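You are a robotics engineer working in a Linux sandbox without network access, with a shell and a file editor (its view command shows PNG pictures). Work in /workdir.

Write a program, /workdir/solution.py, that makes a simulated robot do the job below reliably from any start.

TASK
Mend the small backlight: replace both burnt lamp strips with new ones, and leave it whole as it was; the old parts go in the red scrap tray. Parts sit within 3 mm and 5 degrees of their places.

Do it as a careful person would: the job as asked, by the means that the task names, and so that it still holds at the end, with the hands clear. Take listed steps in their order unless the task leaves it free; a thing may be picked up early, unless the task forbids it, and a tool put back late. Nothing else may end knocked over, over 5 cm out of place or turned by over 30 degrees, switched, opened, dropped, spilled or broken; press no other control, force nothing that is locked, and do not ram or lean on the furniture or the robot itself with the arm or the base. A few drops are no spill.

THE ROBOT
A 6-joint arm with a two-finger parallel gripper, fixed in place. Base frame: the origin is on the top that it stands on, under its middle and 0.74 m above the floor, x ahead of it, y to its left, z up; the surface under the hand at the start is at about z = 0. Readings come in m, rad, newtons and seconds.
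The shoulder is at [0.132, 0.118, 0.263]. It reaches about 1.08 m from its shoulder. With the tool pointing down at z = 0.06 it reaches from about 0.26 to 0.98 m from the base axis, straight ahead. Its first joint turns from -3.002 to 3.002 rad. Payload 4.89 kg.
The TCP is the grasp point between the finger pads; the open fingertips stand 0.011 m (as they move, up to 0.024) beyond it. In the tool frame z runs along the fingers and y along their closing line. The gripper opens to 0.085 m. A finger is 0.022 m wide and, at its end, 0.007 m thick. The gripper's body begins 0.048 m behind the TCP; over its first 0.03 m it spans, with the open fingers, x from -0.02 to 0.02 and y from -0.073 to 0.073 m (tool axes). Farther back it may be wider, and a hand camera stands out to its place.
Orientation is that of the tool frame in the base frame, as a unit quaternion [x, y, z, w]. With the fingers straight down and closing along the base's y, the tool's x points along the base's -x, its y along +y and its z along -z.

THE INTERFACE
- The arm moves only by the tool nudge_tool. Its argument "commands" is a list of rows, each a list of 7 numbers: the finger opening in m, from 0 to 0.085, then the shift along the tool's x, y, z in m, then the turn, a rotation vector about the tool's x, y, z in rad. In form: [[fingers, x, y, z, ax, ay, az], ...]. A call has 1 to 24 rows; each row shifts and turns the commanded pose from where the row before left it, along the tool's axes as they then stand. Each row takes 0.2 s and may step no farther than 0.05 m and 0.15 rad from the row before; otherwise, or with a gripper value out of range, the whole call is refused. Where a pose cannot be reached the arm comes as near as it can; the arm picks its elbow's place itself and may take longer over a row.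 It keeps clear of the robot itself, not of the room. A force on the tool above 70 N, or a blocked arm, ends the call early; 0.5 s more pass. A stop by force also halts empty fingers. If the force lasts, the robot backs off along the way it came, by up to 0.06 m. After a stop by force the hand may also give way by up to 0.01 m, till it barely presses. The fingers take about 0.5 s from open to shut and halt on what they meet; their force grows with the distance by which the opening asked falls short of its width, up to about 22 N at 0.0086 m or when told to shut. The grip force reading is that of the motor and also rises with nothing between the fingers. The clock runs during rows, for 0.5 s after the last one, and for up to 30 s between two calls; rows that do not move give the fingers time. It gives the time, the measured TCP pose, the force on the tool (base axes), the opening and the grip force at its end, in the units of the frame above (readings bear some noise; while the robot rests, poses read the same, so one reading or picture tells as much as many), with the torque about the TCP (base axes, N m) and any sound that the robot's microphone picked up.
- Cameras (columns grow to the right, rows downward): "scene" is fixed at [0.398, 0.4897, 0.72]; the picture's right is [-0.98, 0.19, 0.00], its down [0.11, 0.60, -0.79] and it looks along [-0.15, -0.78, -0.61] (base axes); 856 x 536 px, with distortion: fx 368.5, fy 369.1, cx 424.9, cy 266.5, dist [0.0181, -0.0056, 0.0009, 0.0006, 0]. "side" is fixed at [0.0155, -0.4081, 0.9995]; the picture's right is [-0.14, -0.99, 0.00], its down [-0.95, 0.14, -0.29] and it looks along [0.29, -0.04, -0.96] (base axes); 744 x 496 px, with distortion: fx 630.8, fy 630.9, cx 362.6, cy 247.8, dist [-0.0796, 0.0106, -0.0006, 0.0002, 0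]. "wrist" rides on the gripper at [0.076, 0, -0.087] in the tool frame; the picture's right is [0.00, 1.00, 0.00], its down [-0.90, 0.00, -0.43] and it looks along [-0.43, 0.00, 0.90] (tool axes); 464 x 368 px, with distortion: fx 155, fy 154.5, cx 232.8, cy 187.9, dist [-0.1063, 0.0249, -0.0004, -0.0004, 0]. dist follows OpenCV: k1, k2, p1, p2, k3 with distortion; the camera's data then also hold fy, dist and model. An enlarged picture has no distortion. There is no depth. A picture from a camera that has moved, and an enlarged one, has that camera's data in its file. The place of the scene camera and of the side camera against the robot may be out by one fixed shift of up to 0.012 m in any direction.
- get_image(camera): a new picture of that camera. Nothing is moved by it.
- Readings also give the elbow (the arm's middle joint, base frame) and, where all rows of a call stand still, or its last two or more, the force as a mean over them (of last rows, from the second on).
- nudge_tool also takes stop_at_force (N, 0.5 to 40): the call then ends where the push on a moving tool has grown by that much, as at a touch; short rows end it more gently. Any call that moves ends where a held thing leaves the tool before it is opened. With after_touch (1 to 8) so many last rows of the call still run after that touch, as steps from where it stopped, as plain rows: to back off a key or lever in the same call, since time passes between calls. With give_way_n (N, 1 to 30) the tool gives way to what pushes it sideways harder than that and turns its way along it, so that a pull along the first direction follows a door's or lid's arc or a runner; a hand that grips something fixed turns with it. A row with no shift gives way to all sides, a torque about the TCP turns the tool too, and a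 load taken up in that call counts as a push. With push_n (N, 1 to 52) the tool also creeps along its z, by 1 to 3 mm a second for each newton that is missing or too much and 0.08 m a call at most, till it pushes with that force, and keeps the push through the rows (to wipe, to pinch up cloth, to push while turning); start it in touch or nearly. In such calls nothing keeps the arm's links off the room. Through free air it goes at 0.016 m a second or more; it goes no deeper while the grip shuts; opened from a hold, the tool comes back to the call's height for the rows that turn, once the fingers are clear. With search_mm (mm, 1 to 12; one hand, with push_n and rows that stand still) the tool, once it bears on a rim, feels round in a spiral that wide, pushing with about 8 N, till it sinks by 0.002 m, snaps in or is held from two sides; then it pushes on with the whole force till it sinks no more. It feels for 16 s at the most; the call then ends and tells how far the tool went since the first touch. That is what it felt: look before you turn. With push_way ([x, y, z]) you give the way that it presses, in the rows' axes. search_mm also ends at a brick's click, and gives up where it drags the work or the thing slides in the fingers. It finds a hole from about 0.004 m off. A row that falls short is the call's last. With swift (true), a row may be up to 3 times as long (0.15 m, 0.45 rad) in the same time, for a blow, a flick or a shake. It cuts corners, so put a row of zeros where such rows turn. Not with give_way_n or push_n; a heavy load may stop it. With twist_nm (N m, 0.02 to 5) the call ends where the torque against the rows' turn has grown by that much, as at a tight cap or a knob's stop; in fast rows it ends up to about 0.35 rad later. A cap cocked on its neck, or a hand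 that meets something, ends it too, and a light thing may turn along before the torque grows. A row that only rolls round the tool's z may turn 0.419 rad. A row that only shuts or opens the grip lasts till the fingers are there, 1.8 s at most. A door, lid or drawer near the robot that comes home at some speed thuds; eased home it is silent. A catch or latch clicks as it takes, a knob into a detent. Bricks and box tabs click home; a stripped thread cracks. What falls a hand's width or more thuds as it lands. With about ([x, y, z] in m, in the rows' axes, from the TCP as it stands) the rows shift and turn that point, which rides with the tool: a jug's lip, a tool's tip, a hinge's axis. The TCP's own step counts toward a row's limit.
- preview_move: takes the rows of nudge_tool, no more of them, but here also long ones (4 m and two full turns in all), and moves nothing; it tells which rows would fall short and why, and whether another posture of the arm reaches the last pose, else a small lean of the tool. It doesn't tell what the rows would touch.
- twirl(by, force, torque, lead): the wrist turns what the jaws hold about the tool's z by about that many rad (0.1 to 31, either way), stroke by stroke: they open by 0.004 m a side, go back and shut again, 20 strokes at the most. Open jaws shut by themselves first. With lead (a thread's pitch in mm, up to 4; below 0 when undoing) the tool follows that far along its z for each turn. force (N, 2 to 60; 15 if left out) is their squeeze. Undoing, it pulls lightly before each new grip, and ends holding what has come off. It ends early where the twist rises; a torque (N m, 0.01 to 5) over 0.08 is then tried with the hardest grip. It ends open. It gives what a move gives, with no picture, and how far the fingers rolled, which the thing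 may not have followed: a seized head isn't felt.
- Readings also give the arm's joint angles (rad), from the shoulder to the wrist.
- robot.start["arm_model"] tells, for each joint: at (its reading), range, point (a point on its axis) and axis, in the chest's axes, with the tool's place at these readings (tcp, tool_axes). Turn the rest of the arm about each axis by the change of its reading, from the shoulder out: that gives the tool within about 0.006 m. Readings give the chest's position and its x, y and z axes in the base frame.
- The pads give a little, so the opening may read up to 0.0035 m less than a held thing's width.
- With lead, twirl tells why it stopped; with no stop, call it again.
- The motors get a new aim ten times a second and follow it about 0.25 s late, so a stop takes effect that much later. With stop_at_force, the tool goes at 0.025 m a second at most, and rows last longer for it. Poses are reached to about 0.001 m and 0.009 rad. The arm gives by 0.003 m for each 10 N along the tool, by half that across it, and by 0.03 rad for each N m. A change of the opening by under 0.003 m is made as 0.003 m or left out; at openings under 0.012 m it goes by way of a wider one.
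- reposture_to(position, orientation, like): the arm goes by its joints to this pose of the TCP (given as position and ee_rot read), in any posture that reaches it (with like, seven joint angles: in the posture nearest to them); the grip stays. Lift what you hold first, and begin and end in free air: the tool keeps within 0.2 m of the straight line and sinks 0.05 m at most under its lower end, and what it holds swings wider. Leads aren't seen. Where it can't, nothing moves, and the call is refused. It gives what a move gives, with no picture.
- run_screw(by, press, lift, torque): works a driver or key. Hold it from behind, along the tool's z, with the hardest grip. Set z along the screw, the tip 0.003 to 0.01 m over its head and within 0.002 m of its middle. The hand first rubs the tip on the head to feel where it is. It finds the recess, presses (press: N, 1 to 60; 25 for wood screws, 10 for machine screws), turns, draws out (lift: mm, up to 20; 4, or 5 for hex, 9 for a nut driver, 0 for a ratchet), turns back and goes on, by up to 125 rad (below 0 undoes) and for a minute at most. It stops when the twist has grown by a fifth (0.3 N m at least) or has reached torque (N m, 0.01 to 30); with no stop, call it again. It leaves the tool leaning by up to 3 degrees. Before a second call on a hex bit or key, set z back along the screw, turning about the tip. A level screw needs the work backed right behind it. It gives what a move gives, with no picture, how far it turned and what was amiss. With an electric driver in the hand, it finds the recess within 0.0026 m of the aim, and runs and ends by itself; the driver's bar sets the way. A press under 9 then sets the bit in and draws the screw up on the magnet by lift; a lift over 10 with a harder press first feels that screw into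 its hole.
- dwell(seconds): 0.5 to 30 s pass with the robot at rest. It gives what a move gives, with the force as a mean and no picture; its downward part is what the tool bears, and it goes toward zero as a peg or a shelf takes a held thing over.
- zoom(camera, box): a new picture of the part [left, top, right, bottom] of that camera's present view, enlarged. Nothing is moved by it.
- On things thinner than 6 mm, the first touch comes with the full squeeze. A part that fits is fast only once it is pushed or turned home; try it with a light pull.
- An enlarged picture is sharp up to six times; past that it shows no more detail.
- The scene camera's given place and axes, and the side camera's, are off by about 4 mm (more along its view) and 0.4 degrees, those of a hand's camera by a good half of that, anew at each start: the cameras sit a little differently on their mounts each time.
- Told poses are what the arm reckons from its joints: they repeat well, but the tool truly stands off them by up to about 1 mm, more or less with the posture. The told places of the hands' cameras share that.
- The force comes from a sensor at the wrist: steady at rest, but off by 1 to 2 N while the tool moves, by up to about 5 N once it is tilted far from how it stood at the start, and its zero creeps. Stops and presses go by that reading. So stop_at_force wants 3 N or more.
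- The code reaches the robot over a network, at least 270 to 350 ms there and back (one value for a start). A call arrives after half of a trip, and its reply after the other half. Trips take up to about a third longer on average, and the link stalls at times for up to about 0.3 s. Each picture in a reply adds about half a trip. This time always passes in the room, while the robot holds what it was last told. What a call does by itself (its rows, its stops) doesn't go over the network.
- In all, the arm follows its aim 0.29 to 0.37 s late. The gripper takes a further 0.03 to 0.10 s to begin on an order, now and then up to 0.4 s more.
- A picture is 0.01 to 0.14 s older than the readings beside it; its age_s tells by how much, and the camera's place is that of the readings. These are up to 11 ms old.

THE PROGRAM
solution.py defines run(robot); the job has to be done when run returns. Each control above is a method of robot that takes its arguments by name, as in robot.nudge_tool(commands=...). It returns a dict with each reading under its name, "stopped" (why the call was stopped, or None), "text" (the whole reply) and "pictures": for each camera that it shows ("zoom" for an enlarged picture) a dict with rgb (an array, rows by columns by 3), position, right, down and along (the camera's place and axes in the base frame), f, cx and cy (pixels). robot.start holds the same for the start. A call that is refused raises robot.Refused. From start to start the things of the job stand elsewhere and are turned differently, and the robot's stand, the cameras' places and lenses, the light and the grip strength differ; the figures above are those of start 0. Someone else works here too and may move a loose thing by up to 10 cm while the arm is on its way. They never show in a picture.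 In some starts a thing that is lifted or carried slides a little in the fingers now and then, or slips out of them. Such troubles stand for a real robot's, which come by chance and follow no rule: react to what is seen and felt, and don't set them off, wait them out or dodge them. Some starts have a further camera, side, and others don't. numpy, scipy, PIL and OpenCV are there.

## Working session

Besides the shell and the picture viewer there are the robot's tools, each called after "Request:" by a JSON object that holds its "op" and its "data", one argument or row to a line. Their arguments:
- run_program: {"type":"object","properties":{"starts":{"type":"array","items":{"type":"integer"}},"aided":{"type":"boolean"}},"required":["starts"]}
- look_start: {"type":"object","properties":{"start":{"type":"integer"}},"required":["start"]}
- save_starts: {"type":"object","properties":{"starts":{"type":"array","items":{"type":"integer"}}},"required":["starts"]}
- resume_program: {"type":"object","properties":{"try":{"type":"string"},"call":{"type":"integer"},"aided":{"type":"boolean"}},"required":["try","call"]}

Start 0 reads:
clock: 0.0
position: [0.6138, -0.1812, 0.333]
ee_rot: [0.0, 1.0, 0.0, 0.0]
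contact_force: [0.0, 0.0, 0.0]
ft_torque: [0.0, 0.0, 0.0]
width: 0.0853
gripper_force: 0.0
joint angles: [-0.548, 0.211, 0.0, 1.627, 1.836, 1.571, -0.548]
elbow: [0.14, -0.0399, 0.679]
chest position: [0.0001, 0.0001, 0.2631]
chest axes: [[1.0, 0.0, 0.0], [0.0, 1.0, 0.0], [0.0, 0.0, 1.0]]
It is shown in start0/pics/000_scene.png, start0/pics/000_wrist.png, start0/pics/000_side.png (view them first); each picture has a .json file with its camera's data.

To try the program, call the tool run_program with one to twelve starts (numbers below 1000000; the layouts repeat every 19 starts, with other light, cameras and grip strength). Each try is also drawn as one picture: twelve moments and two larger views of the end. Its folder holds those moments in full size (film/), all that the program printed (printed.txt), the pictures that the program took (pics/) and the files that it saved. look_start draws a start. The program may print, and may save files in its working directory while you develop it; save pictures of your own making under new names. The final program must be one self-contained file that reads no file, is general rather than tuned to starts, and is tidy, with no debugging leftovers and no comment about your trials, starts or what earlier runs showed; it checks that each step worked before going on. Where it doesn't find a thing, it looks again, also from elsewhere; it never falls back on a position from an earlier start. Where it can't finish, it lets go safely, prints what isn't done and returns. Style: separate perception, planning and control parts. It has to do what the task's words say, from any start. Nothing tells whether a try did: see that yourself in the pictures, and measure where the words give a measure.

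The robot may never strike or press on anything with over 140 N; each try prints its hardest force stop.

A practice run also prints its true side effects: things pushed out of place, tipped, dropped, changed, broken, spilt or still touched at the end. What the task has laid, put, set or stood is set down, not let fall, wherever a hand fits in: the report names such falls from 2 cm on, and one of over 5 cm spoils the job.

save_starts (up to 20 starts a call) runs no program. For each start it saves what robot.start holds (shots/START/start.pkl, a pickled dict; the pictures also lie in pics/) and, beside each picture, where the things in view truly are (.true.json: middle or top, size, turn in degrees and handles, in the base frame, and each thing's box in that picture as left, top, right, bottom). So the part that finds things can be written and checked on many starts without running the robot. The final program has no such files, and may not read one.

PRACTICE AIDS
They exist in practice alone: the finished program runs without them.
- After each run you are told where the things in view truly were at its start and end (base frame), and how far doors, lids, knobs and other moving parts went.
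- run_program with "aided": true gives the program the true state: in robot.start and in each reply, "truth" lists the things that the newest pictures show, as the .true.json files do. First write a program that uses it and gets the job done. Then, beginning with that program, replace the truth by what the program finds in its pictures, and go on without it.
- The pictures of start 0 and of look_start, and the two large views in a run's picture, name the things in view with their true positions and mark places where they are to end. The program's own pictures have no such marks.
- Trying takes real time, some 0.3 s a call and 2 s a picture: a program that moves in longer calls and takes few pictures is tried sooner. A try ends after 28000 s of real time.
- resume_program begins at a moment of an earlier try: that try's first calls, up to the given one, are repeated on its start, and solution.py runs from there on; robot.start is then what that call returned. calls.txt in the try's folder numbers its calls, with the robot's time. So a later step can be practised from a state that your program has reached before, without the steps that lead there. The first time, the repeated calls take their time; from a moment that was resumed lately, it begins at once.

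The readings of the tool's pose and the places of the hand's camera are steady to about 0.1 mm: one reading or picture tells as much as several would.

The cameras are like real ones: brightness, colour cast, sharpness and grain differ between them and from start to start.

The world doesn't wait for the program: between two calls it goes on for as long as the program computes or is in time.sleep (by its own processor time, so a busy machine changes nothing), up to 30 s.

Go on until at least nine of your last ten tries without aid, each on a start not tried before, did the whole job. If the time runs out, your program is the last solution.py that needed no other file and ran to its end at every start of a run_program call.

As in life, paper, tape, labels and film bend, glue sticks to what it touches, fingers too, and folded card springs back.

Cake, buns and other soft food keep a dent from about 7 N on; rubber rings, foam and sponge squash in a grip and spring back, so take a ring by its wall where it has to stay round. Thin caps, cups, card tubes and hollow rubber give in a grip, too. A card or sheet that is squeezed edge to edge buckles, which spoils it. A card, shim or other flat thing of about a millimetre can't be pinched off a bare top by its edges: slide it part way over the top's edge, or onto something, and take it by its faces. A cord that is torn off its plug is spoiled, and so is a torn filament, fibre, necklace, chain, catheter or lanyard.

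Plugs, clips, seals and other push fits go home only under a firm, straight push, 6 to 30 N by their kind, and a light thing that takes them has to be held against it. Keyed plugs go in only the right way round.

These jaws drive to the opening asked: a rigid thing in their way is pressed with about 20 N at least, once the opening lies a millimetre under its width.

```bash
cd /workdir; ls -laR . | head -50; cat start0/pics/*.json; nproc; free -g; python3 -c "import cv2, scipy, numpy; print(cv2.__version__, scipy.__version__, numpy.__version__)"
```

```text
.:
total 16
drwxr-xr-x  4 agent agent 4096 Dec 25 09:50 .
drwxr-xr-x 22 root  root  4096 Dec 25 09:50 ..
drwxr-xr-x  2 agent agent 4096 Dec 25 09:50 pics
drwxr-xr-x  3 agent agent 4096 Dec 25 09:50 start0

./pics:
total 8
drwxr-xr-x 2 agent agent 4096 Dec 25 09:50 .
drwxr-xr-x 4 agent agent 4096 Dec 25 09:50 ..

./start0:
total 12
drwxr-xr-x 3 agent agent 4096 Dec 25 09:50 .
drwxr-xr-x 4 agent agent 4096 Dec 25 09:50 ..
drwxr-xr-x 2 agent agent 4096 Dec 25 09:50 pics

./start0/pics:
total 1332
drwxr-xr-x 2 agent agent   4096 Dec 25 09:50 .
drwxr-xr-x 3 agent agent   4096 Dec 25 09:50 ..
-rw-r--r-- 1 agent agent    273 Jan  1  1970 000_scene.json
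-rw-r--r-- 1 agent agent 631595 Jan  1  1970 000_scene.png
-rw-r--r-- 1 agent agent    279 Jan  1  1970 000_side.json
-rw-r--r-- 1 agent agent 465541 Jan  1  1970 000_side.png
-rw-r--r-- 1 agent agent    278 Jan  1  1970 000_wrist.json
-rw-r--r-- 1 agent agent 241003 Jan  1  1970 000_wrist.png
{"position": [0.398, 0.4897, 0.72], "right": [-0.9825, 0.1861, 0.0], "down": [0.1137, 0.6002, -0.7917], "along": [-0.1473, -0.7779, -0.6109], "f": 368.5, "cx": 424.9, "cy": 266.5, "fy": 369.1, "dist": [0.0181, -0.0056, 0.0009, 0.0006, 0], "model": "radial", "age_s": 0.029}{"position": [0.0155, -0.4081, 0.9995], "right": [-0.1433, -0.9897, 0.0], "down": [-0.9472, 0.1372, -0.2898], "along": [0.2868, -0.0415, -0.9571], "f": 630.8, "cx": 362.6, "cy": 247.8, "fy": 630.9, "dist": [-0.0796, 0.0106, -0.0006, 0.0002, 0], "model": "radial", "age_s": 0.033}{"position": [0.5377, -0.1814, 0.4202], "right": [0.0007, 1.0, -0.0005], "down": [0.9025, -0.0005, 0.4308], "along": [0.4308, -0.0007, -0.9025], "f": 155.0, "cx": 232.8, "cy": 187.9, "fy": 154.5, "dist": [-0.1063, 0.0249, -0.0004, -0.0004, 0], "model": "radial", "age_s": 0.026}2
               total        used        free      shared  buff/cache   available
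Mem:               3           0           3           0           0           3
Swap:              0           0           0
4.12.0 1.16.1 2.3.5
```

View /workdir/start0/pics/000_scene.png

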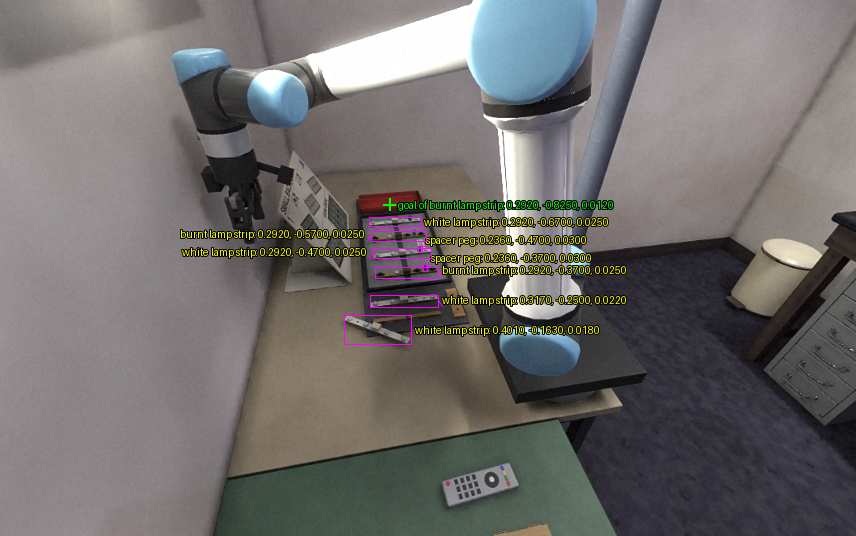

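View /workdir/start0/pics/000_wrist.png

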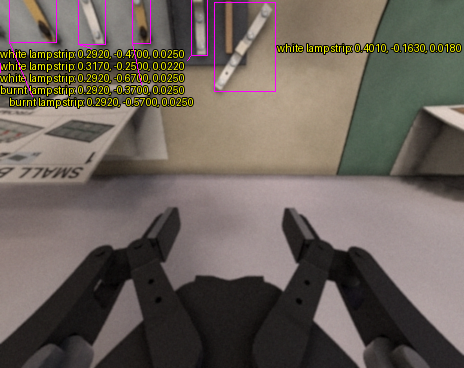

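View /workdir/start0/pics/000_side.png

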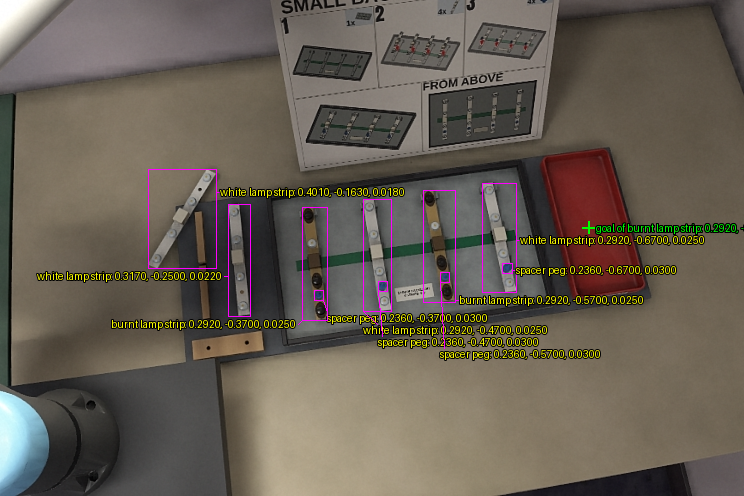

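Request:
{"op": "save_starts", "data": {
  "starts": [0,1,2,3,4,5,6,7,8,9,10,11,12,13,14,15,16,17,18]
}}

```text
shots/0: start.pkl, pics/000_scene.true.json, pics/000_wrist.true.json, pics/000_side.true.json
shots/1: start.pkl, pics/000_scene.true.json, pics/000_wrist.true.json, pics/000_side.true.json
shots/2: start.pkl, pics/000_scene.true.json, pics/000_wrist.true.json, pics/000_side.true.json
shots/3: start.pkl, pics/000_scene.true.json, pics/000_wrist.true.json, pics/000_side.true.json
shots/4: start.pkl, pics/000_scene.true.json, pics/000_wrist.true.json, pics/000_side.true.json
shots/5: start.pkl, pics/000_scene.true.json, pics/000_wrist.true.json, pics/000_side.true.json
shots/6: start.pkl, pics/000_scene.true.json, pics/000_wrist.true.json, pics/000_side.true.json
shots/7: start.pkl, pics/000_scene.true.json, pics/000_wrist.true.json, pics/000_side.true.json
shots/8: start.pkl, pics/000_scene.true.json, pics/000_wrist.true.json, pics/000_side.true.json
shots/9: start.pkl, pics/000_scene.true.json, pics/000_wrist.true.json, pics/000_side.true.json
shots/10: start.pkl, pics/000_scene.true.json, pics/000_wrist.true.json, pics/000_side.true.json
shots/11: start.pkl, pics/000_scene.true.json, pics/000_wrist.true.json, pics/000_side.true.json
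shots/12: start.pkl, pics/000_scene.true.json, pics/000_wrist.true.json, pics/000_side.true.json
shots/13: start.pkl, pics/000_scene.true.json, pics/000_wrist.true.json, pics/000_side.true.json
shots/14: start.pkl, pics/000_scene.true.json, pics/000_wrist.true.json, pics/000_side.true.json
shots/15: start.pkl, pics/000_scene.true.json, pics/000_wrist.true.json, pics/000_side.true.json
shots/16: start.pkl, pics/000_scene.true.json, pics/000_wrist.true.json, pics/000_side.true.json
shots/17: start.pkl, pics/000_scene.true.json, pics/000_wrist.true.json, pics/000_side.true.json
shots/18: start.pkl, pics/000_scene.true.json, pics/000_wrist.true.json, pics/000_side.true.json
```

```bash
cd /workdir; ls shots/0 shots/0/pics; cat shots/0/pics/000_side.true.json; python3 -c "
import pickle,numpy as np
s=pickle.load(open('shots/0/start.pkl','rb'))
for k,v in s.items():
    if k=='pictures':
        for c,p in v.items():
            print(c,{a:(b if a!='rgb' else b.shape) for a,b in p.items()})
    else: print(k,v)
"
```

```text
shots/0:
pics
start.pkl

shots/0/pics:
000_scene.json
000_scene.png
000_scene.true.json
000_side.json
000_side.png
000_side.true.json
000_wrist.json
000_wrist.png
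000_wrist.true.json
{"time_s": 0.0, "things": [{"name": "white lamp strip", "centre": [0.401, -0.163, 0.018], "size": [0.018, 0.186, 0.02], "yaw": 55.0, "tilt": 0, "foot_top_z": [0.008, 0.029], "box": [148, 169, 216, 268]}, {"name": "spacer peg", "centre": [0.236, -0.37, 0.03], "size": [0.013, 0.013, 0.03], "yaw": -90.0, "tilt": 0, "foot_top_z": [0.014, 0.045], "box": [314, 290, 323, 300]}, {"name": "white lamp strip", "centre": [0.292, -0.47, 0.025], "size": [0.018, 0.186, 0.02], "yaw": -90.0, "tilt": 0, "foot_top_z": [0.015, 0.035], "box": [363, 199, 391, 311]}, {"name": "spacer peg", "centre": [0.236, -0.47, 0.03], "size": [0.013, 0.013, 0.03], "yaw": -90.0, "tilt": 0, "foot_top_z": [0.014, 0.045], "box": [378, 281, 387, 291]}, {"name": "white lamp strip", "centre": [0.317, -0.25, 0.022], "size": [0.018, 0.186, 0.02], "yaw": -90.0, "tilt": 0, "foot_top_z": [0.012, 0.032], "box": [228, 204, 250, 316]}, {"name": "spacer peg", "centre": [0.236, -0.57, 0.03], "size": [0.013, 0.013, 0.03], "yaw": -90.0, "tilt": 0, "foot_top_z": [0.014, 0.045], "box": [440, 272, 449, 282]}, {"name": "white lamp strip", "centre": [0.292, -0.67, 0.025], "size": [0.018, 0.186, 0.02], "yaw": -90.0, "tilt": 0, "foot_top_z": [0.015, 0.035], "box": [482, 183, 516, 292]}, {"name": "spacer peg", "centre": [0.236, -0.67, 0.03], "size": [0.013, 0.013, 0.03], "yaw": -90.0, "tilt": 0, "foot_top_z": [0.014, 0.045], "box": [502, 263, 512, 273]}, {"name": "burnt lamp strip", "centre": [0.292, -0.37, 0.025], "size": [0.018, 0.186, 0.02], "yaw": -90.0, "tilt": 0, "foot_top_z": [0.015, 0.035], "box": [302, 207, 327, 320]}, {"name": "burnt lamp strip", "centre": [0.292, -0.57, 0.025], "size": [0.018, 0.186, 0.02], "yaw": -90.0, "tilt": 0, "foot_top_z": [0.015, 0.035], "box": [423, 190, 455, 302]}, {"name": "scrap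 tray", "top": [0.292, -0.825, 0.012], "size": [0.109, 0.239], "yaw": -90.0}]}stopped None
text clock: 0.0
position: [0.6138, -0.1812, 0.333]
ee_rot: [0.0, 1.0, 0.0, 0.0]
contact_force: [0.0, 0.0, 0.0]
ft_torque: [0.0, 0.0, 0.0]
width: 0.0853
gripper_force: 0.0
joint angles: [-0.548, 0.211, 0.0, 1.627, 1.836, 1.571, -0.548]
elbow: [0.14, -0.0399, 0.679]
chest position: [0.0001, 0.0001, 0.2631]
chest axes: [[1.0, 0.0, 0.0], [0.0, 1.0, 0.0], [0.0, 0.0, 1.0]]
clock 0.0
position [0.6138, -0.1812, 0.333]
ee_rot [0.0, 1.0, 0.0, 0.0]
contact_force [0.0, 0.0, 0.0]
ft_torque [0.0, 0.0, 0.0]
width 0.0853
gripper_force 0.0
joint angles [-0.548, 0.211, 0.0, 1.627, 1.836, 1.571, -0.548]
elbow [0.14, -0.0399, 0.679]
chest position [0.0001, 0.0001, 0.2631]
chest axes [[1.0, 0.0, 0.0], [0.0, 1.0, 0.0], [0.0, 0.0, 1.0]]
scene {'position': array([0.398 , 0.4897, 0.72  ]), 'right': array([-0.9825,  0.1861,  0.    ]), 'down': array([ 0.1137,  0.6002, -0.7917]), 'along': array([-0.1473, -0.7779, -0.6109]), 'f': 368.5, 'cx': 424.9, 'cy': 266.5, 'fy': 369.1, 'dist': array([ 0.0181, -0.0056,  0.0009,  0.0006,  0.    ]), 'model': 'radial', 'age_s': 0.029, 'rgb': (536, 856, 3)}
wrist {'position': array([ 0.5377, -0.1814,  0.4202]), 'right': array([ 7.e-04,  1.e+00, -5.e-04]), 'down': array([ 9.025e-01, -5.000e-04,  4.308e-01]), 'along': array([ 4.308e-01, -7.000e-04, -9.025e-01]), 'f': 155.0, 'cx': 232.8, 'cy': 187.9, 'fy': 154.5, 'dist': array([-0.1063,  0.0249, -0.0004, -0.0004,  0.    ]), 'model': 'radial', 'age_s': 0.026, 'rgb': (368, 464, 3)}
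side {'position': array([ 0.0155, -0.4081,  0.9995]), 'right': array([-0.1433, -0.9897,  0.    ]), 'down': array([-0.9472,  0.1372, -0.2898]), 'along': array([ 0.2868, -0.0415, -0.9571]), 'f': 630.8, 'cx': 362.6, 'cy': 247.8, 'fy': 630.9, 'dist': array([-0.0796,  0.0106, -0.0006,  0.0002,  0.    ]), 'model': 'radial', 'age_s': 0.033, 'rgb': (496, 744, 3)}
arm_model {'at': [-0.54803, 0.21118, 0.0, 1.62612, 1.83678, 1.5708, -0.54803], 'range': [[-2.96706, 2.96706], [-1.65806, 1.95477], [0.0, 0.0], [0.03491, 2.86234], [-1.15192, 4.76475], [-2.96706, 2.96706], [-3.05433, 3.05433]], 'point': [[0.06, 0.0, 0.0], [0.1319, 0.1178, 0.0], [0.1319, 0.1178, 0.0], [0.1397, -0.0404, 0.4156], [0.4625, -0.2375, 0.3123], [0.5286, -0.1291, 0.3123], [0.6139, -0.1811, 0.2123]], 'axis': [[0.0, 0.0, 1.0], [0.521, 0.8536, 0.0], [0.0, 0.0, 0.0], [0.521, 0.8536, 0.0], [-0.521, -0.8536, 0.0], [-0.8536, 0.521, 0.0005], [-0.0005, 0.0002, -1.0]], 'slides': [False, False, False, False, False, False, False], 'tcp': [0.6139, -0.1811, 0.0702], 'tool_axes': [[-1.0, 0.0, 0.0005], [0.0, 1.0, 0.0002], [-0.0005, 0.0002, -1.0]]}
```

```bash
cd /workdir; python3 -c "
import pickle,numpy as np,json,os
for i in range(19):
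    s=pickle.load(open(f'shots/{i}/start.pkl','rb'))
    print('==',i,s['position'],s['ee_rot'],s['joint angles'],list(s['pictures']), s['chest position'], s['arm_model']['point'][1])
    for c,p in s['pictures'].items():
        print('   ',c,p['position'],p['along'],p['f'],p['rgb'].shape)
    seen={}
    for c in s['pictures']:
        for t in json.load(open(f'shots/{i}/pics/000_{c}.true.json'))['things']:
            seen[(t['name'],tuple(t.get('centre',t.get('top'))))]=t
    for k in sorted(seen): 
        if k[0]!='spacer peg': print('      ',k,seen[k]['yaw'],seen[k]['size'],seen[k].get('tilt'))
    print('      pegs',[k[1] for k in sorted(seen) if k[0]=='spacer peg'])
"
```

```text
== 0 [0.6138, -0.1812, 0.333] [0.0, 1.0, 0.0, 0.0] [-0.548, 0.211, 0.0, 1.627, 1.836, 1.571, -0.548] ['scene', 'wrist', 'side'] [0.0001, 0.0001, 0.2631] [0.1319, 0.1178, 0.0]
    scene [0.398  0.4897 0.72  ] [-0.1473 -0.7779 -0.6109] 368.5 (536, 856, 3)
    wrist [ 0.5377 -0.1814  0.4202] [ 4.308e-01 -7.000e-04 -9.025e-01] 155.0 (368, 464, 3)
    side [ 0.0155 -0.4081  0.9995] [ 0.2868 -0.0415 -0.9571] 630.8 (496, 744, 3)
       ('burnt lamp strip', (0.292, -0.57, 0.025)) -90.0 [0.018, 0.186, 0.02] 0
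       ('burnt lamp strip', (0.292, -0.37, 0.025)) -90.0 [0.018, 0.186, 0.02] 0
       ('scrap tray', (0.292, -0.825, 0.012)) -90.0 [0.109, 0.239] None
       ('white lamp strip', (0.292, -0.67, 0.025)) -90.0 [0.018, 0.186, 0.02] 0
       ('white lamp strip', (0.292, -0.47, 0.025)) -90.0 [0.018, 0.186, 0.02] 0
       ('white lamp strip', (0.317, -0.25, 0.022)) -90.0 [0.018, 0.186, 0.02] 0
       ('white lamp strip', (0.401, -0.163, 0.018)) 55.0 [0.018, 0.186, 0.02] 0
      pegs [(0.236, -0.67, 0.03), (0.236, -0.57, 0.03), (0.236, -0.47, 0.03), (0.236, -0.37, 0.03)]
== 1 [-0.0279, -0.56, 0.315] [0.0, 1.0, 0.0, 0.0] [-1.967, 0.187, 0.0, 1.705, 1.892, 1.569, -1.965] ['scene', 'wrist', 'side'] [-0.0001, -0.0001, 0.2632] [0.1874, -0.0532, 0.0]
    scene [ 0.3925 -0.4973  0.5575] [-0.5655  0.2026 -0.7995] 290.1 (536, 856, 3)
    wrist [-0.1035 -0.5609  0.402 ] [ 0.4318  0.0015 -0.902 ] 155.0 (368, 464, 3)
    side [-0.0241 -0.5444  1.0343] [ 0.2061  0.0786 -0.9754] 565.3 (496, 744, 3)
       ('backlight pan', (0.192, -0.52, 0.017)) -90.0 [0.43, 0.25, 0.018] 0
       ('burnt lamp strip', (0.192, -0.57, 0.025)) -90.0 [0.018, 0.186, 0.02] 0
       ('burnt lamp strip', (0.192, -0.37, 0.025)) -90.0 [0.018, 0.186, 0.02] 0
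       ('grey job board', (0.192, -0.525, 0.01)) -90.0 [0.75, 0.27, 0.02] 0
       ('scrap tray', (0.192, -0.825, 0.012)) -90.0 [0.109, 0.239] None
       ('white lamp strip', (0.192, -0.67, 0.025)) -90.0 [0.018, 0.186, 0.02] 0
       ('white lamp strip', (0.192, -0.47, 0.025)) -90.0 [0.018, 0.186, 0.02] 0
       ('white lamp strip', (0.217, -0.25, 0.022)) -90.0 [0.018, 0.186, 0.02] 0
       ('white lamp strip', (0.292, -0.125, 0.01)) 104.0 [0.018, 0.186, 0.02] 180
      pegs [(0.136, -0.67, 0.03), (0.136, -0.57, 0.03), (0.136, -0.47, 0.03), (0.136, -0.37, 0.03)]
== 2 [0.0744, -0.5296, 0.2532] [0.0, 1.0, -0.001, 0.0] [-1.799, 0.161, 0.0, 1.908, 2.07, 1.571, -1.799] ['scene', 'wrist', 'side'] [-0.0002, 0.0001, 0.263] [0.1944, -0.0313, 0.0]
    scene [ 0.3937 -0.6482  0.5566] [-0.4749  0.1375 -0.8693] 351.6 (536, 856, 3)
    wrist [-0.002  -0.5299  0.3405] [ 4.299e-01 -8.000e-04 -9.028e-01] 155.0 (368, 464, 3)
    side [ 0.2349 -0.4426  1.0208] [ 0.0133 -0.0358 -0.9993] 630.8 (496, 744, 3)
       ('backlight pan', (0.292, -0.52, 0.017)) -90.0 [0.43, 0.25, 0.018] 0
       ('burnt lamp strip', (0.292, -0.57, 0.025)) -90.0 [0.018, 0.186, 0.02] 0
       ('burnt lamp strip', (0.292, -0.37, 0.025)) -90.0 [0.018, 0.186, 0.02] 0
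       ('grey job board', (0.292, -0.525, 0.01)) -90.0 [0.75, 0.27, 0.02] 0
       ('red scrap tray', (0.292, -0.825, 0.021)) -90.0 [0.115, 0.245, 0.026] 0
       ('scrap tray', (0.292, -0.825, 0.012)) -90.0 [0.109, 0.239] None
       ('white lamp strip', (0.292, -0.67, 0.025)) -90.0 [0.018, 0.186, 0.02] 0
       ('white lamp strip', (0.292, -0.47, 0.025)) -90.0 [0.018, 0.186, 0.02] 0
       ('white lamp strip', (0.317, -0.25, 0.022)) -90.0 [0.018, 0.186, 0.02] 0
       ('white lamp strip', (0.317, -0.19, 0.022)) -90.0 [0.018, 0.186, 0.02] 0
      pegs [(0.236, -0.67, 0.03), (0.236, -0.57, 0.03), (0.236, -0.47, 0.03), (0.236, -0.37, 0.03)]
== 3 [0.5818, 0.1901, 0.246] [0.0, 1.0, 0.0, 0.0] [0.106, 0.227, 0.0, 1.847, 2.073, 1.571, 0.105] ['scene', 'wrist', 'side'] [0.0, -0.0001, 0.263] [0.0454, 0.1372, 0.0]
    scene [ 0.228  -0.6443  0.5592] [ 0.6048  0.4329 -0.6684] 394.7 (536, 856, 3)
    wrist [0.5054 0.1892 0.3331] [ 4.301e-01  6.000e-04 -9.028e-01] 155.0 (368, 464, 3)
    side [ 0.3942 -0.3619  0.9775] [ 0.108   0.2698 -0.9568] 628.4 (496, 744, 3)
       ('backlight pan', (0.503, -0.091, 0.017)) -45.0 [0.43, 0.25, 0.018] 0
       ('burnt lamp strip', (0.397, 0.016, 0.025)) -45.0 [0.018, 0.186, 0.02] 0
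       ('burnt lamp strip', (0.539, -0.126, 0.025)) -45.0 [0.018, 0.186, 0.02] 0
       ('grey job board', (0.507, -0.094, 0.01)) -45.0 [0.75, 0.27, 0.02] 0
       ('leaflet', (0.687, 0.133, 0.133)) -46.0 [0.42, 0.193, 0.265] 0
       ('scrap tray', (0.719, -0.306, 0.012)) -45.0 [0.109, 0.239] None
       ('white lamp strip', (0.288, 0.161, 0.022)) -45.0 [0.018, 0.186, 0.02] 0
       ('white lamp strip', (0.33, 0.118, 0.022)) -45.0 [0.018, 0.186, 0.02] 0
       ('white lamp strip', (0.468, -0.055, 0.025)) -45.0 [0.018, 0.186, 0.02] 0
       ('white lamp strip', (0.61, -0.197, 0.025)) -45.0 [0.018, 0.186, 0.02] 0
      pegs [(0.358, -0.024, 0.03), (0.429, -0.095, 0.03), (0.499, -0.165, 0.03), (0.57, -0.236, 0.03)]
== 4 [0.525, -0.1639, 0.2789] [0.0, 1.0, 0.0, 0.0] [-0.614, 0.045, 0.0, 1.963, 2.009, 1.571, -0.614] ['scene', 'wrist', 'side'] [0.0001, -0.0001, 0.2631] [0.1395, 0.1128, 0.0]
    scene [0.3969 0.4873 0.5662] [-0.2336 -0.9624 -0.1384] 320.4 (536, 856, 3)
    wrist [ 0.4485 -0.1645  0.3661] [ 4.310e-01  6.000e-04 -9.023e-01] 155.0 (368, 464, 3)
    side [ 0.4896 -0.3848  1.0605] [ 0.0725  0.1281 -0.9891] 495.9 (496, 744, 3)
       ('backlight pan', (0.48, -0.292, 0.017)) 180.0 [0.43, 0.25, 0.018] 0
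       ('burnt lamp strip', (0.43, -0.292, 0.025)) 180.0 [0.018, 0.186, 0.02] 0
       ('burnt lamp strip', (0.63, -0.292, 0.025)) 180.0 [0.018, 0.186, 0.02] 0
       ('grey job board', (0.475, -0.292, 0.01)) 180.0 [0.75, 0.27, 0.02] 0
       ('scrap tray', (0.175, -0.292, 0.012)) 180.0 [0.109, 0.239] None
       ('white lamp strip', (0.33, -0.292, 0.025)) 180.0 [0.018, 0.186, 0.02] 0
       ('white lamp strip', (0.53, -0.292, 0.025)) 180.0 [0.018, 0.186, 0.02] 0
       ('white lamp strip', (0.75, -0.317, 0.022)) 180.0 [0.018, 0.186, 0.02] 0
       ('white lamp strip', (0.856, -0.319, 0.015)) 130.0 [0.018, 0.186, 0.02] 9
      pegs [(0.33, -0.236, 0.03), (0.43, -0.236, 0.03), (0.53, -0.236, 0.03), (0.63, -0.236, 0.03)]
== 5 [0.0652, -0.6082, 0.2843] [0.001, 1.0, 0.0, 0.0] [-1.785, 0.305, 0.0, 1.635, 1.941, 1.571, -1.784] ['scene', 'wrist', 'side'] [0.0001, 0.0003, 0.263] [0.1949, -0.0293, 0.0]
    scene [ 0.3955 -0.6484  0.7156] [-0.3347  0.1189 -0.9348] 369.2 (536, 856, 3)
    wrist [-0.0105 -0.6094  0.3713] [ 4.298e-01  3.000e-04 -9.029e-01] 155.0 (368, 464, 3)
    side [ 0.0436 -0.5353  1.0067] [ 0.2474  0.1437 -0.9582] 602.2 (496, 744, 3)
       ('backlight pan', (0.292, -0.47, 0.017)) -90.0 [0.43, 0.25, 0.018] 0
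       ('burnt lamp strip', (0.292, -0.52, 0.025)) -90.0 [0.018, 0.186, 0.02] 0
       ('burnt lamp strip', (0.292, -0.32, 0.025)) -90.0 [0.018, 0.186, 0.02] 0
       ('grey job board', (0.292, -0.475, 0.01)) -90.0 [0.75, 0.27, 0.02] 0
       ('red scrap tray', (0.292, -0.775, 0.021)) -90.0 [0.115, 0.245, 0.026] 0
       ('scrap tray', (0.292, -0.775, 0.012)) -90.0 [0.109, 0.239] None
       ('white lamp strip', (0.292, -0.62, 0.025)) -90.0 [0.018, 0.186, 0.02] 0
       ('white lamp strip', (0.292, -0.42, 0.025)) -90.0 [0.018, 0.186, 0.02] 0
       ('white lamp strip', (0.317, -0.2, 0.022)) -90.0 [0.018, 0.186, 0.02] 0
       ('white lamp strip', (0.344, -0.108, 0.018)) 92.0 [0.018, 0.186, 0.02] 0
      pegs [(0.236, -0.62, 0.03), (0.236, -0.52, 0.03), (0.236, -0.42, 0.03), (0.236, -0.32, 0.03)]
== 6 [0.3356, -0.4579, 0.2982] [-0.001, 1.0, 0.0, 0.0] [-1.283, 0.126, 0.0, 1.824, 1.948, 1.571, -1.285] ['scene', 'wrist', 'side'] [-0.0, 0.0001, 0.2629] [0.1923, 0.0392, 0.0]
    scene [0.4056 0.4899 0.5615] [ 0.4198 -0.7635 -0.4908] 328.5 (536, 856, 3)
    wrist [ 0.2592 -0.4588  0.3854] [ 0.4294  0.0023 -0.9032] 155.0 (368, 464, 3)
    side [ 0.4252 -0.7184  1.0199] [-0.171   0.1886 -0.9671] 500.2 (496, 744, 3)
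       ('backlight pan', (0.292, -0.52, 0.017)) -90.0 [0.43, 0.25, 0.018] 0
       ('burnt lamp strip', (0.292, -0.57, 0.025)) -90.0 [0.018, 0.186, 0.02] 0
       ('burnt lamp strip', (0.292, -0.37, 0.025)) -90.0 [0.018, 0.186, 0.02] 0
       ('grey job board', (0.292, -0.525, 0.01)) -90.0 [0.75, 0.27, 0.02] 0
       ('leaflet', (0.565, -0.563, 0.133)) -91.0 [0.42, 0.193, 0.265] 0
       ('scrap tray', (0.292, -0.825, 0.012)) -90.0 [0.109, 0.239] None
       ('white lamp strip', (0.292, -0.67, 0.025)) -90.0 [0.018, 0.186, 0.02] 0
       ('white lamp strip', (0.292, -0.47, 0.025)) -90.0 [0.018, 0.186, 0.02] 0
       ('white lamp strip', (0.338, -0.144, 0.015)) 142.0 [0.018, 0.186, 0.02] 9
       ('white lamp strip', (0.395, -0.277, 0.017)) -107.0 [0.018, 0.186, 0.02] 90
      pegs [(0.236, -0.67, 0.03), (0.236, -0.57, 0.03), (0.236, -0.47, 0.03), (0.236, -0.37, 0.03)]
== 7 [0.2163, -0.4152, 0.3033] [0.0, 1.0, 0.0, 0.0] [-1.517, -0.101, 0.0, 2.039, 1.937, 1.571, -1.518] ['scene', 'wrist', 'side'] [-0.0, 0.0001, 0.2629] [0.1978, 0.0074, 0.0]
    scene [0.4043 0.4884 0.5634] [ 0.3295 -0.878  -0.3472] 431.9 (536, 856, 3)
    wrist [ 0.1408 -0.416   0.3905] [ 0.43    0.001  -0.9028] 155.0 (368, 464, 3)
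    side [ 0.3534 -0.3468  1.0047] [-0.1404 -0.0976 -0.9853] 538.3 (496, 744, 3)
       ('backlight pan', (0.292, -0.47, 0.017)) -90.0 [0.43, 0.25, 0.018] 0
       ('burnt lamp strip', (0.292, -0.52, 0.025)) -90.0 [0.018, 0.186, 0.02] 0
       ('burnt lamp strip', (0.292, -0.32, 0.025)) -90.0 [0.018, 0.186, 0.02] 0
       ('grey job board', (0.292, -0.475, 0.01)) -90.0 [0.75, 0.27, 0.02] 0
       ('leaflet', (0.57, -0.443, 0.133)) -86.0 [0.42, 0.193, 0.265] 0
       ('scrap tray', (0.292, -0.775, 0.012)) -90.0 [0.109, 0.239] None
       ('white lamp strip', (0.292, -0.62, 0.025)) -90.0 [0.018, 0.186, 0.02] 0
       ('white lamp strip', (0.292, -0.42, 0.025)) -90.0 [0.018, 0.186, 0.02] 0
       ('white lamp strip', (0.317, -0.2, 0.022)) -90.0 [0.018, 0.186, 0.02] 0
       ('white lamp strip', (0.317, -0.14, 0.022)) -90.0 [0.018, 0.186, 0.02] 0
      pegs [(0.236, -0.62, 0.03), (0.236, -0.52, 0.03), (0.236, -0.42, 0.03), (0.236, -0.32, 0.03)]
== 8 [0.2141, -0.3994, 0.3214] [0.0, 1.0, 0.0, 0.0] [-1.522, -0.159, 0.0, 2.039, 1.88, 1.571, -1.52] ['scene', 'wrist', 'side'] [0.0, 0.0002, 0.263] [0.1978, 0.0068, 0.0]
    scene [ 0.402  -0.497   0.7153] [ 0.1565  0.2232 -0.9621] 439.5 (536, 856, 3)
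    wrist [ 0.1386 -0.4004  0.4085] [ 4.307e-01 -1.000e-04 -9.025e-01] 155.0 (368, 464, 3)
    side [ 0.4654 -0.0031  1.0184] [ 0.0859 -0.2677 -0.9597] 586.6 (496, 744, 3)
       ('backlight pan', (0.48, -0.292, 0.017)) 180.0 [0.43, 0.25, 0.018] 0
       ('burnt lamp strip', (0.43, -0.292, 0.025)) 180.0 [0.018, 0.186, 0.02] 0
       ('burnt lamp strip', (0.63, -0.292, 0.025)) 180.0 [0.018, 0.186, 0.02] 0
       ('grey job board', (0.475, -0.292, 0.01)) 180.0 [0.75, 0.27, 0.02] 0
       ('leaflet', (0.514, -0.554, 0.133)) 176.0 [0.42, 0.193, 0.265] 0
       ('red scrap tray', (0.175, -0.292, 0.021)) 180.0 [0.115, 0.245, 0.026] 0
       ('scrap tray', (0.175, -0.292, 0.012)) 180.0 [0.109, 0.239] None
       ('white lamp strip', (0.33, -0.292, 0.025)) 180.0 [0.018, 0.186, 0.02] 0
       ('white lamp strip', (0.53, -0.292, 0.025)) 180.0 [0.018, 0.186, 0.02] 0
       ('white lamp strip', (0.75, -0.317, 0.022)) 180.0 [0.018, 0.186, 0.02] 0
       ('white lamp strip', (0.863, -0.315, 0.01)) -163.0 [0.018, 0.186, 0.02] 4
      pegs [(0.33, -0.236, 0.03), (0.43, -0.236, 0.03), (0.53, -0.236, 0.03), (0.63, -0.236, 0.03)]
== 9 [0.1337, -0.5498, 0.3139] [0.0, 1.0, 0.0, 0.0] [-1.682, 0.161, 0.0, 1.74, 1.899, 1.571, -1.682] ['scene', 'wrist', 'side'] [0.0001, -0.0, 0.2629] [0.1972, -0.0153, 0.0]
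    scene [ 0.3941 -0.4978  0.5564] [-0.4514  0.1696 -0.8761] 305.2 (536, 856, 3)
    wrist [ 0.0589 -0.5506  0.4012] [ 4.304e-01  6.000e-04 -9.027e-01] 155.0 (368, 464, 3)
    side [ 0.433  -0.9413  1.3156] [-0.1462  0.3202 -0.936 ] 585.6 (496, 744, 3)
       ('backlight pan', (0.292, -0.52, 0.017)) -90.0 [0.43, 0.25, 0.018] 0
       ('burnt lamp strip', (0.292, -0.57, 0.025)) -90.0 [0.018, 0.186, 0.02] 0
       ('burnt lamp strip', (0.292, -0.37, 0.025)) -90.0 [0.018, 0.186, 0.02] 0
       ('grey job board', (0.292, -0.525, 0.01)) -90.0 [0.75, 0.27, 0.02] 0
       ('red scrap tray', (0.292, -0.825, 0.021)) -90.0 [0.115, 0.245, 0.026] 0
       ('scrap tray', (0.292, -0.825, 0.012)) -90.0 [0.109, 0.239] None
       ('white lamp strip', (0.292, -0.67, 0.025)) -90.0 [0.018, 0.186, 0.02] 0
       ('white lamp strip', (0.292, -0.47, 0.025)) -90.0 [0.018, 0.186, 0.02] 0
       ('white lamp strip', (0.317, -0.25, 0.022)) -90.0 [0.018, 0.186, 0.02] 0
       ('white lamp strip', (0.364, -0.144, 0.017)) 135.0 [0.018, 0.186, 0.02] 18
      pegs [(0.236, -0.67, 0.03), (0.236, -0.57, 0.03), (0.236, -0.47, 0.03), (0.236, -0.37, 0.03)]
== 10 [0.5015, -0.123, 0.2454] [0.0, 1.0, 0.0, 0.0] [-0.569, 0.003, 0.0, 2.105, 2.108, 1.571, -0.569] ['scene', 'wrist', 'side'] [-0.0, 0.0001, 0.2629] [0.1344, 0.1163, 0.0]
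    scene [ 0.0576 -0.6491  0.5572] [ 0.573   0.0701 -0.8165] 373.6 (536, 856, 3)
    wrist [ 0.4255 -0.1221  0.3326] [ 0.4311  0.0013 -0.9023] 155.0 (368, 464, 3)
    side [ 0.2236 -0.5881  1.0512] [ 0.0221  0.1541 -0.9878] 454.2 (496, 744, 3)
       ('burnt lamp strip', (0.292, -0.57, 0.025)) -90.0 [0.018, 0.186, 0.02] 0
       ('burnt lamp strip', (0.292, -0.37, 0.025)) -90.0 [0.018, 0.186, 0.02] 0
       ('leaflet', (0.575, -0.496, 0.133)) -92.0 [0.42, 0.193, 0.265] 0
       ('scrap tray', (0.292, -0.825, 0.012)) -90.0 [0.109, 0.239] None
       ('white lamp strip', (0.292, -0.67, 0.025)) -90.0 [0.018, 0.186, 0.02] 0
       ('white lamp strip', (0.292, -0.47, 0.025)) -90.0 [0.018, 0.186, 0.02] 0
       ('white lamp strip', (0.3, -0.153, 0.018)) -102.0 [0.018, 0.186, 0.02] 0
       ('white lamp strip', (0.361, -0.22, 0.018)) 81.0 [0.018, 0.186, 0.02] 5
      pegs [(0.236, -0.67, 0.03), (0.236, -0.57, 0.03), (0.236, -0.47, 0.03), (0.236, -0.37, 0.03)]
== 11 [0.3366, -0.3298, 0.2511] [0.0, 1.0, 0.0, 0.0] [-1.189, -0.075, 0.0, 2.162, 2.087, 1.571, -1.189] ['scene', 'wrist', 'side'] [-0.0, -0.0001, 0.2631] [0.1881, 0.0514, 0.0]
    scene [ 0.0513 -0.6485  0.7149] [ 0.0953  0.1109 -0.9892] 290.1 (536, 856, 3)
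    wrist [ 0.2605 -0.3303  0.3382] [ 0.4294 -0.0011 -0.9031] 155.0 (368, 464, 3)
    side [ 0.0218 -0.7174  0.967 ] [ 0.2632  0.2549 -0.9305] 531.8 (496, 744, 3)
       ('backlight pan', (0.292, -0.52, 0.017)) -90.0 [0.43, 0.25, 0.018] 0
       ('burnt lamp strip', (0.292, -0.57, 0.025)) -90.0 [0.018, 0.186, 0.02] 0
       ('burnt lamp strip', (0.292, -0.37, 0.025)) -90.0 [0.018, 0.186, 0.02] 0
       ('grey job board', (0.292, -0.525, 0.01)) -90.0 [0.75, 0.27, 0.02] 0
       ('leaflet', (0.566, -0.577, 0.133)) -91.0 [0.42, 0.193, 0.265] 0
       ('scrap tray', (0.292, -0.825, 0.012)) -90.0 [0.109, 0.239] None
       ('white lamp strip', (0.292, -0.67, 0.025)) -90.0 [0.018, 0.186, 0.02] 0
       ('white lamp strip', (0.292, -0.47, 0.025)) -90.0 [0.018, 0.186, 0.02] 0
       ('white lamp strip', (0.317, -0.25, 0.022)) -90.0 [0.018, 0.186, 0.02] 0
       ('white lamp strip', (0.331, -0.22, 0.022)) 100.0 [0.018, 0.186, 0.02] 139
      pegs [(0.236, -0.67, 0.03), (0.236, -0.57, 0.03), (0.236, -0.47, 0.03), (0.236, -0.37, 0.03)]
== 12 [0.4191, -0.3541, 0.2603] [-0.001, 1.0, 0.0, 0.0] [-1.047, 0.094, 0.0, 1.965, 2.058, 1.571, -1.049] ['scene', 'wrist', 'side'] [-0.0001, 0.0, 0.2629] [0.1796, 0.0689, 0.0]
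    scene [ 0.2251 -0.6487  0.7159] [ 0.3847  0.0999 -0.9176] 324.1 (536, 856, 3)
    wrist [ 0.3446 -0.3544  0.3472] [ 0.43    0.0023 -0.9028] 155.0 (368, 464, 3)
    side [ 0.0692 -0.7136  0.9969] [ 0.1631  0.2536 -0.9535] 587.2 (496, 744, 3)
       ('backlight pan', (0.292, -0.47, 0.017)) -90.0 [0.43, 0.25, 0.018] 0
       ('burnt lamp strip', (0.292, -0.52, 0.025)) -90.0 [0.018, 0.186, 0.02] 0
       ('burnt lamp strip', (0.292, -0.32, 0.025)) -90.0 [0.018, 0.186, 0.02] 0
       ('grey job board', (0.292, -0.475, 0.01)) -90.0 [0.75, 0.27, 0.02] 0
       ('leaflet', (0.557, -0.435, 0.133)) -88.0 [0.42, 0.193, 0.265] 0
       ('scrap tray', (0.292, -0.775, 0.012)) -90.0 [0.109, 0.239] None
       ('white lamp strip', (0.292, -0.62, 0.025)) -90.0 [0.018, 0.186, 0.02] 0
       ('white lamp strip', (0.292, -0.42, 0.025)) -90.0 [0.018, 0.186, 0.02] 0
       ('white lamp strip', (0.317, -0.2, 0.022)) -90.0 [0.018, 0.186, 0.02] 0
       ('white lamp strip', (0.33, -0.091, 0.013)) 114.0 [0.018, 0.186, 0.02] 25
      pegs [(0.236, -0.62, 0.03), (0.236, -0.52, 0.03), (0.236, -0.42, 0.03), (0.236, -0.32, 0.03)]
== 13 [0.3481, -0.4836, 0.326] [-0.001, 1.0, 0.0, -0.001] [-1.274, 0.171, 0.0, 1.695, 1.864, 1.573, -1.274] ['scene', 'wrist', 'side'] [-0.0001, 0.0002, 0.2629] [0.1919, 0.0405, 0.0]
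    scene [ 0.054  -0.6449  0.5565] [ 0.3064  0.3839 -0.871 ] 293.4 (536, 856, 3)
    wrist [ 0.2732 -0.4847  0.4131] [ 4.295e-01 -7.000e-04 -9.031e-01] 155.0 (368, 464, 3)
    side [-0.1377 -0.5704  1.3455] [ 0.3043  0.0812 -0.9491] 630.8 (496, 744, 3)
       ('backlight pan', (0.292, -0.52, 0.017)) -90.0 [0.43, 0.25, 0.018] 0
       ('burnt lamp strip', (0.292, -0.57, 0.025)) -90.0 [0.018, 0.186, 0.02] 0
       ('burnt lamp strip', (0.292, -0.37, 0.025)) -90.0 [0.018, 0.186, 0.02] 0
       ('grey job board', (0.292, -0.525, 0.01)) -90.0 [0.75, 0.27, 0.02] 0
       ('leaflet', (0.583, -0.583, 0.133)) -91.0 [0.42, 0.193, 0.265] 0
       ('scrap tray', (0.292, -0.825, 0.012)) -90.0 [0.109, 0.239] None
       ('white lamp strip', (0.292, -0.67, 0.025)) -90.0 [0.018, 0.186, 0.02] 0
       ('white lamp strip', (0.292, -0.47, 0.025)) -90.0 [0.018, 0.186, 0.02] 0
       ('white lamp strip', (0.317, -0.25, 0.022)) -90.0 [0.018, 0.186, 0.02] 0
       ('white lamp strip', (0.343, -0.142, 0.014)) 50.0 [0.018, 0.186, 0.02] 10
      pegs [(0.236, -0.67, 0.03), (0.236, -0.57, 0.03), (0.236, -0.47, 0.03), (0.236, -0.37, 0.03)]
== 14 [0.4759, 0.0435, 0.3533] [0.0, 1.0, 0.0, 0.0] [-0.222, -0.206, 0.0, 1.993, 1.785, 1.571, -0.222] ['scene', 'wrist', 'side'] [0.0001, -0.0, 0.263] [0.0904, 0.1346, 0.0]
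    scene [0.3936 0.6403 0.5618] [-0.4819 -0.7375 -0.4731] 290.1 (536, 856, 3)
    wrist [0.4006 0.0427 0.4401] [ 4.286e-01 -7.000e-04 -9.035e-01] 155.0 (368, 464, 3)
    side [ 0.564  -0.0147  1.087 ] [-0.0096 -0.2374 -0.9714] 630.8 (496, 744, 3)
       ('burnt lamp strip', (0.43, -0.292, 0.025)) -180.0 [0.018, 0.186, 0.02] 0
       ('burnt lamp strip', (0.63, -0.292, 0.025)) -180.0 [0.018, 0.186, 0.02] 0
       ('scrap tray', (0.175, -0.292, 0.012)) -180.0 [0.109, 0.239] None
       ('white lamp strip', (0.33, -0.292, 0.025)) -180.0 [0.018, 0.186, 0.02] 0
       ('white lamp strip', (0.53, -0.292, 0.025)) -180.0 [0.018, 0.186, 0.02] 0
       ('white lamp strip', (0.75, -0.317, 0.022)) 180.0 [0.018, 0.186, 0.02] 0
       ('white lamp strip', (0.856, -0.289, 0.015)) -137.0 [0.018, 0.186, 0.02] 9
      pegs [(0.33, -0.236, 0.03), (0.43, -0.236, 0.03), (0.53, -0.236, 0.03), (0.63, -0.236, 0.03)]
== 15 [0.539, -0.1693, 0.2582] [0.0, 1.0, 0.0, 0.0] [-0.607, 0.105, 0.0, 1.958, 2.065, 1.571, -0.606] ['scene', 'wrist', 'side'] [0.0001, -0.0001, 0.2632] [0.1387, 0.1134, 0.0]
    scene [ 0.2217 -0.6458  0.7155] [ 0.1231  0.3155 -0.9409] 311.6 (536, 856, 3)
    wrist [ 0.4637 -0.1698  0.3451] [ 0.4296 -0.0014 -0.903 ] 155.0 (368, 464, 3)
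    side [ 0.0247 -0.5304  1.0026] [ 0.2627  0.06   -0.963 ] 614.8 (496, 744, 3)
       ('burnt lamp strip', (0.292, -0.57, 0.025)) -90.0 [0.018, 0.186, 0.02] 0
       ('burnt lamp strip', (0.292, -0.37, 0.025)) -90.0 [0.018, 0.186, 0.02] 0
       ('leaflet', (0.564, -0.507, 0.133)) -87.0 [0.42, 0.193, 0.265] 0
       ('scrap tray', (0.292, -0.825, 0.012)) -90.0 [0.109, 0.239] None
       ('white lamp strip', (0.292, -0.67, 0.025)) -90.0 [0.018, 0.186, 0.02] 0
       ('white lamp strip', (0.292, -0.47, 0.025)) -90.0 [0.018, 0.186, 0.02] 0
       ('white lamp strip', (0.317, -0.25, 0.022)) -90.0 [0.018, 0.186, 0.02] 0
       ('white lamp strip', (0.398, -0.16, 0.018)) 122.0 [0.018, 0.186, 0.02] 9
      pegs [(0.236, -0.67, 0.03), (0.236, -0.57, 0.03), (0.236, -0.47, 0.03), (0.236, -0.37, 0.03)]
== 16 [-0.0119, -0.4847, 0.3202] [0.0, 1.0, 0.0, 0.0] [-1.995, 0.0, 0.0, 1.897, 1.897, 1.571, -1.995] ['scene', 'wrist', 'side'] [-0.0001, -0.0, 0.2629] [0.1857, -0.0569, 0.0]
    scene [ 0.3958 -0.6461  0.716 ] [-0.3105  0.2915 -0.9048] 342.4 (536, 856, 3)
    wrist [-0.088  -0.4854  0.4073] [ 4.311e-01  1.000e-04 -9.024e-01] 155.0 (368, 464, 3)
    side [ 0.0391 -0.6967  0.9929] [ 0.2684  0.1729 -0.9477] 587.2 (496, 744, 3)
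       ('backlight pan', (0.292, -0.52, 0.017)) -90.0 [0.43, 0.25, 0.018] 0
       ('burnt lamp strip', (0.292, -0.57, 0.025)) -90.0 [0.018, 0.186, 0.02] 0
       ('burnt lamp strip', (0.292, -0.37, 0.025)) -90.0 [0.018, 0.186, 0.02] 0
       ('grey job board', (0.292, -0.525, 0.01)) -90.0 [0.75, 0.27, 0.02] 0
       ('scrap tray', (0.292, -0.825, 0.012)) -90.0 [0.109, 0.239] None
       ('white lamp strip', (0.292, -0.67, 0.025)) -90.0 [0.018, 0.186, 0.02] 0
       ('white lamp strip', (0.292, -0.47, 0.025)) -90.0 [0.018, 0.186, 0.02] 0
       ('white lamp strip', (0.317, -0.25, 0.022)) -90.0 [0.018, 0.186, 0.02] 0
       ('white lamp strip', (0.317, -0.19, 0.022)) -90.0 [0.018, 0.186, 0.02] 0
      pegs [(0.236, -0.67, 0.03), (0.236, -0.57, 0.03), (0.236, -0.47, 0.03), (0.236, -0.37, 0.03)]
== 17 [-0.0432, -0.5586, 0.3546] [0.0, 1.0, 0.0, 0.0] [-1.991, 0.164, 0.0, 1.627, 1.792, 1.571, -1.991] ['scene', 'wrist', 'side'] [-0.0, -0.0001, 0.263] [0.1859, -0.0564, 0.0]
    scene [ 0.394  -0.4983  0.7163] [-0.4589  0.1237 -0.8798] 362.4 (536, 856, 3)
    wrist [-0.1182 -0.5579  0.4414] [ 4.319e-01  4.000e-04 -9.020e-01] 155.0 (368, 464, 3)
    side [-0.0021 -0.3502  1.0442] [ 0.2647 -0.0886 -0.9602] 592.9 (496, 744, 3)
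       ('burnt lamp strip', (0.292, -0.57, 0.025)) -90.0 [0.018, 0.186, 0.02] 0
       ('burnt lamp strip', (0.292, -0.37, 0.025)) -90.0 [0.018, 0.186, 0.02] 0
       ('scrap tray', (0.292, -0.825, 0.012)) -90.0 [0.109, 0.239] None
       ('white lamp strip', (0.292, -0.67, 0.025)) -90.0 [0.018, 0.186, 0.02] 0
       ('white lamp strip', (0.292, -0.47, 0.025)) -90.0 [0.018, 0.186, 0.02] 0
       ('white lamp strip', (0.299, -0.153, 0.018)) 111.0 [0.018, 0.186, 0.02] 9
       ('white lamp strip', (0.31, -0.221, 0.018)) 92.0 [0.018, 0.186, 0.02] 0
      pegs [(0.236, -0.67, 0.03), (0.236, -0.57, 0.03), (0.236, -0.47, 0.03), (0.236, -0.37, 0.03)]
== 18 [0.3813, -0.3003, 0.3509] [0.001, 1.0, 0.001, 0.001] [-1.061, -0.147, 0.0, 1.951, 1.801, 1.569, -1.059] ['scene', 'wrist', 'side'] [-0.0, -0.0001, 0.263] [0.1805, 0.0673, 0.0]
    scene [ 0.0592 -0.4987  0.5587] [ 0.6995  0.0993 -0.7077] 323.7 (536, 856, 3)
    wrist [ 0.3063 -0.301   0.438 ] [ 0.4309  0.0014 -0.9024] 155.0 (368, 464, 3)
    side [ 0.0428 -0.5339  1.0146] [ 0.2294  0.0748 -0.9705] 618.4 (496, 744, 3)
       ('backlight pan', (0.292, -0.52, 0.017)) -90.0 [0.43, 0.25, 0.018] 0
       ('burnt lamp strip', (0.292, -0.57, 0.025)) -90.0 [0.018, 0.186, 0.02] 0
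       ('burnt lamp strip', (0.292, -0.37, 0.025)) -90.0 [0.018, 0.186, 0.02] 0
       ('grey job board', (0.292, -0.525, 0.01)) -90.0 [0.75, 0.27, 0.02] 0
       ('leaflet', (0.554, -0.612, 0.133)) -93.0 [0.42, 0.193, 0.265] 0
       ('scrap tray', (0.292, -0.825, 0.012)) -90.0 [0.109, 0.239] None
       ('white lamp strip', (0.292, -0.67, 0.025)) -90.0 [0.018, 0.186, 0.02] 0
       ('white lamp strip', (0.292, -0.47, 0.025)) -90.0 [0.018, 0.186, 0.02] 0
       ('white lamp strip', (0.317, -0.25, 0.022)) -90.0 [0.018, 0.186, 0.02] 0
       ('white lamp strip', (0.317, -0.19, 0.022)) -90.0 [0.018, 0.186, 0.02] 0
      pegs [(0.236, -0.67, 0.03), (0.236, -0.57, 0.03), (0.236, -0.47, 0.03), (0.236, -0.37, 0.03)]
```

```bash
cd /workdir; mkdir -p tmp; python3 -c "
import cv2,numpy as np
for c in ['scene','side']:
    ims=[]
    for i in range(19):
        im=cv2.imread(f'shots/{i}/pics/000_{c}.png')
        if im is None: im=np.zeros((10,10,3),np.uint8)
        im=cv2.resize(im,(480,310),interpolation=cv2.INTER_AREA); cv2.putText(im,str(i),(5,25),0,0.9,(0,255,255),2); ims.append(im)
    ims.append(ims[0]*0)
    cv2.imwrite(f'tmp/all_{c}.png',np.vstack([np.hstack(ims[r*4:r*4+4]) for r in range(5)]))
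"
```

```text
(no output)
```

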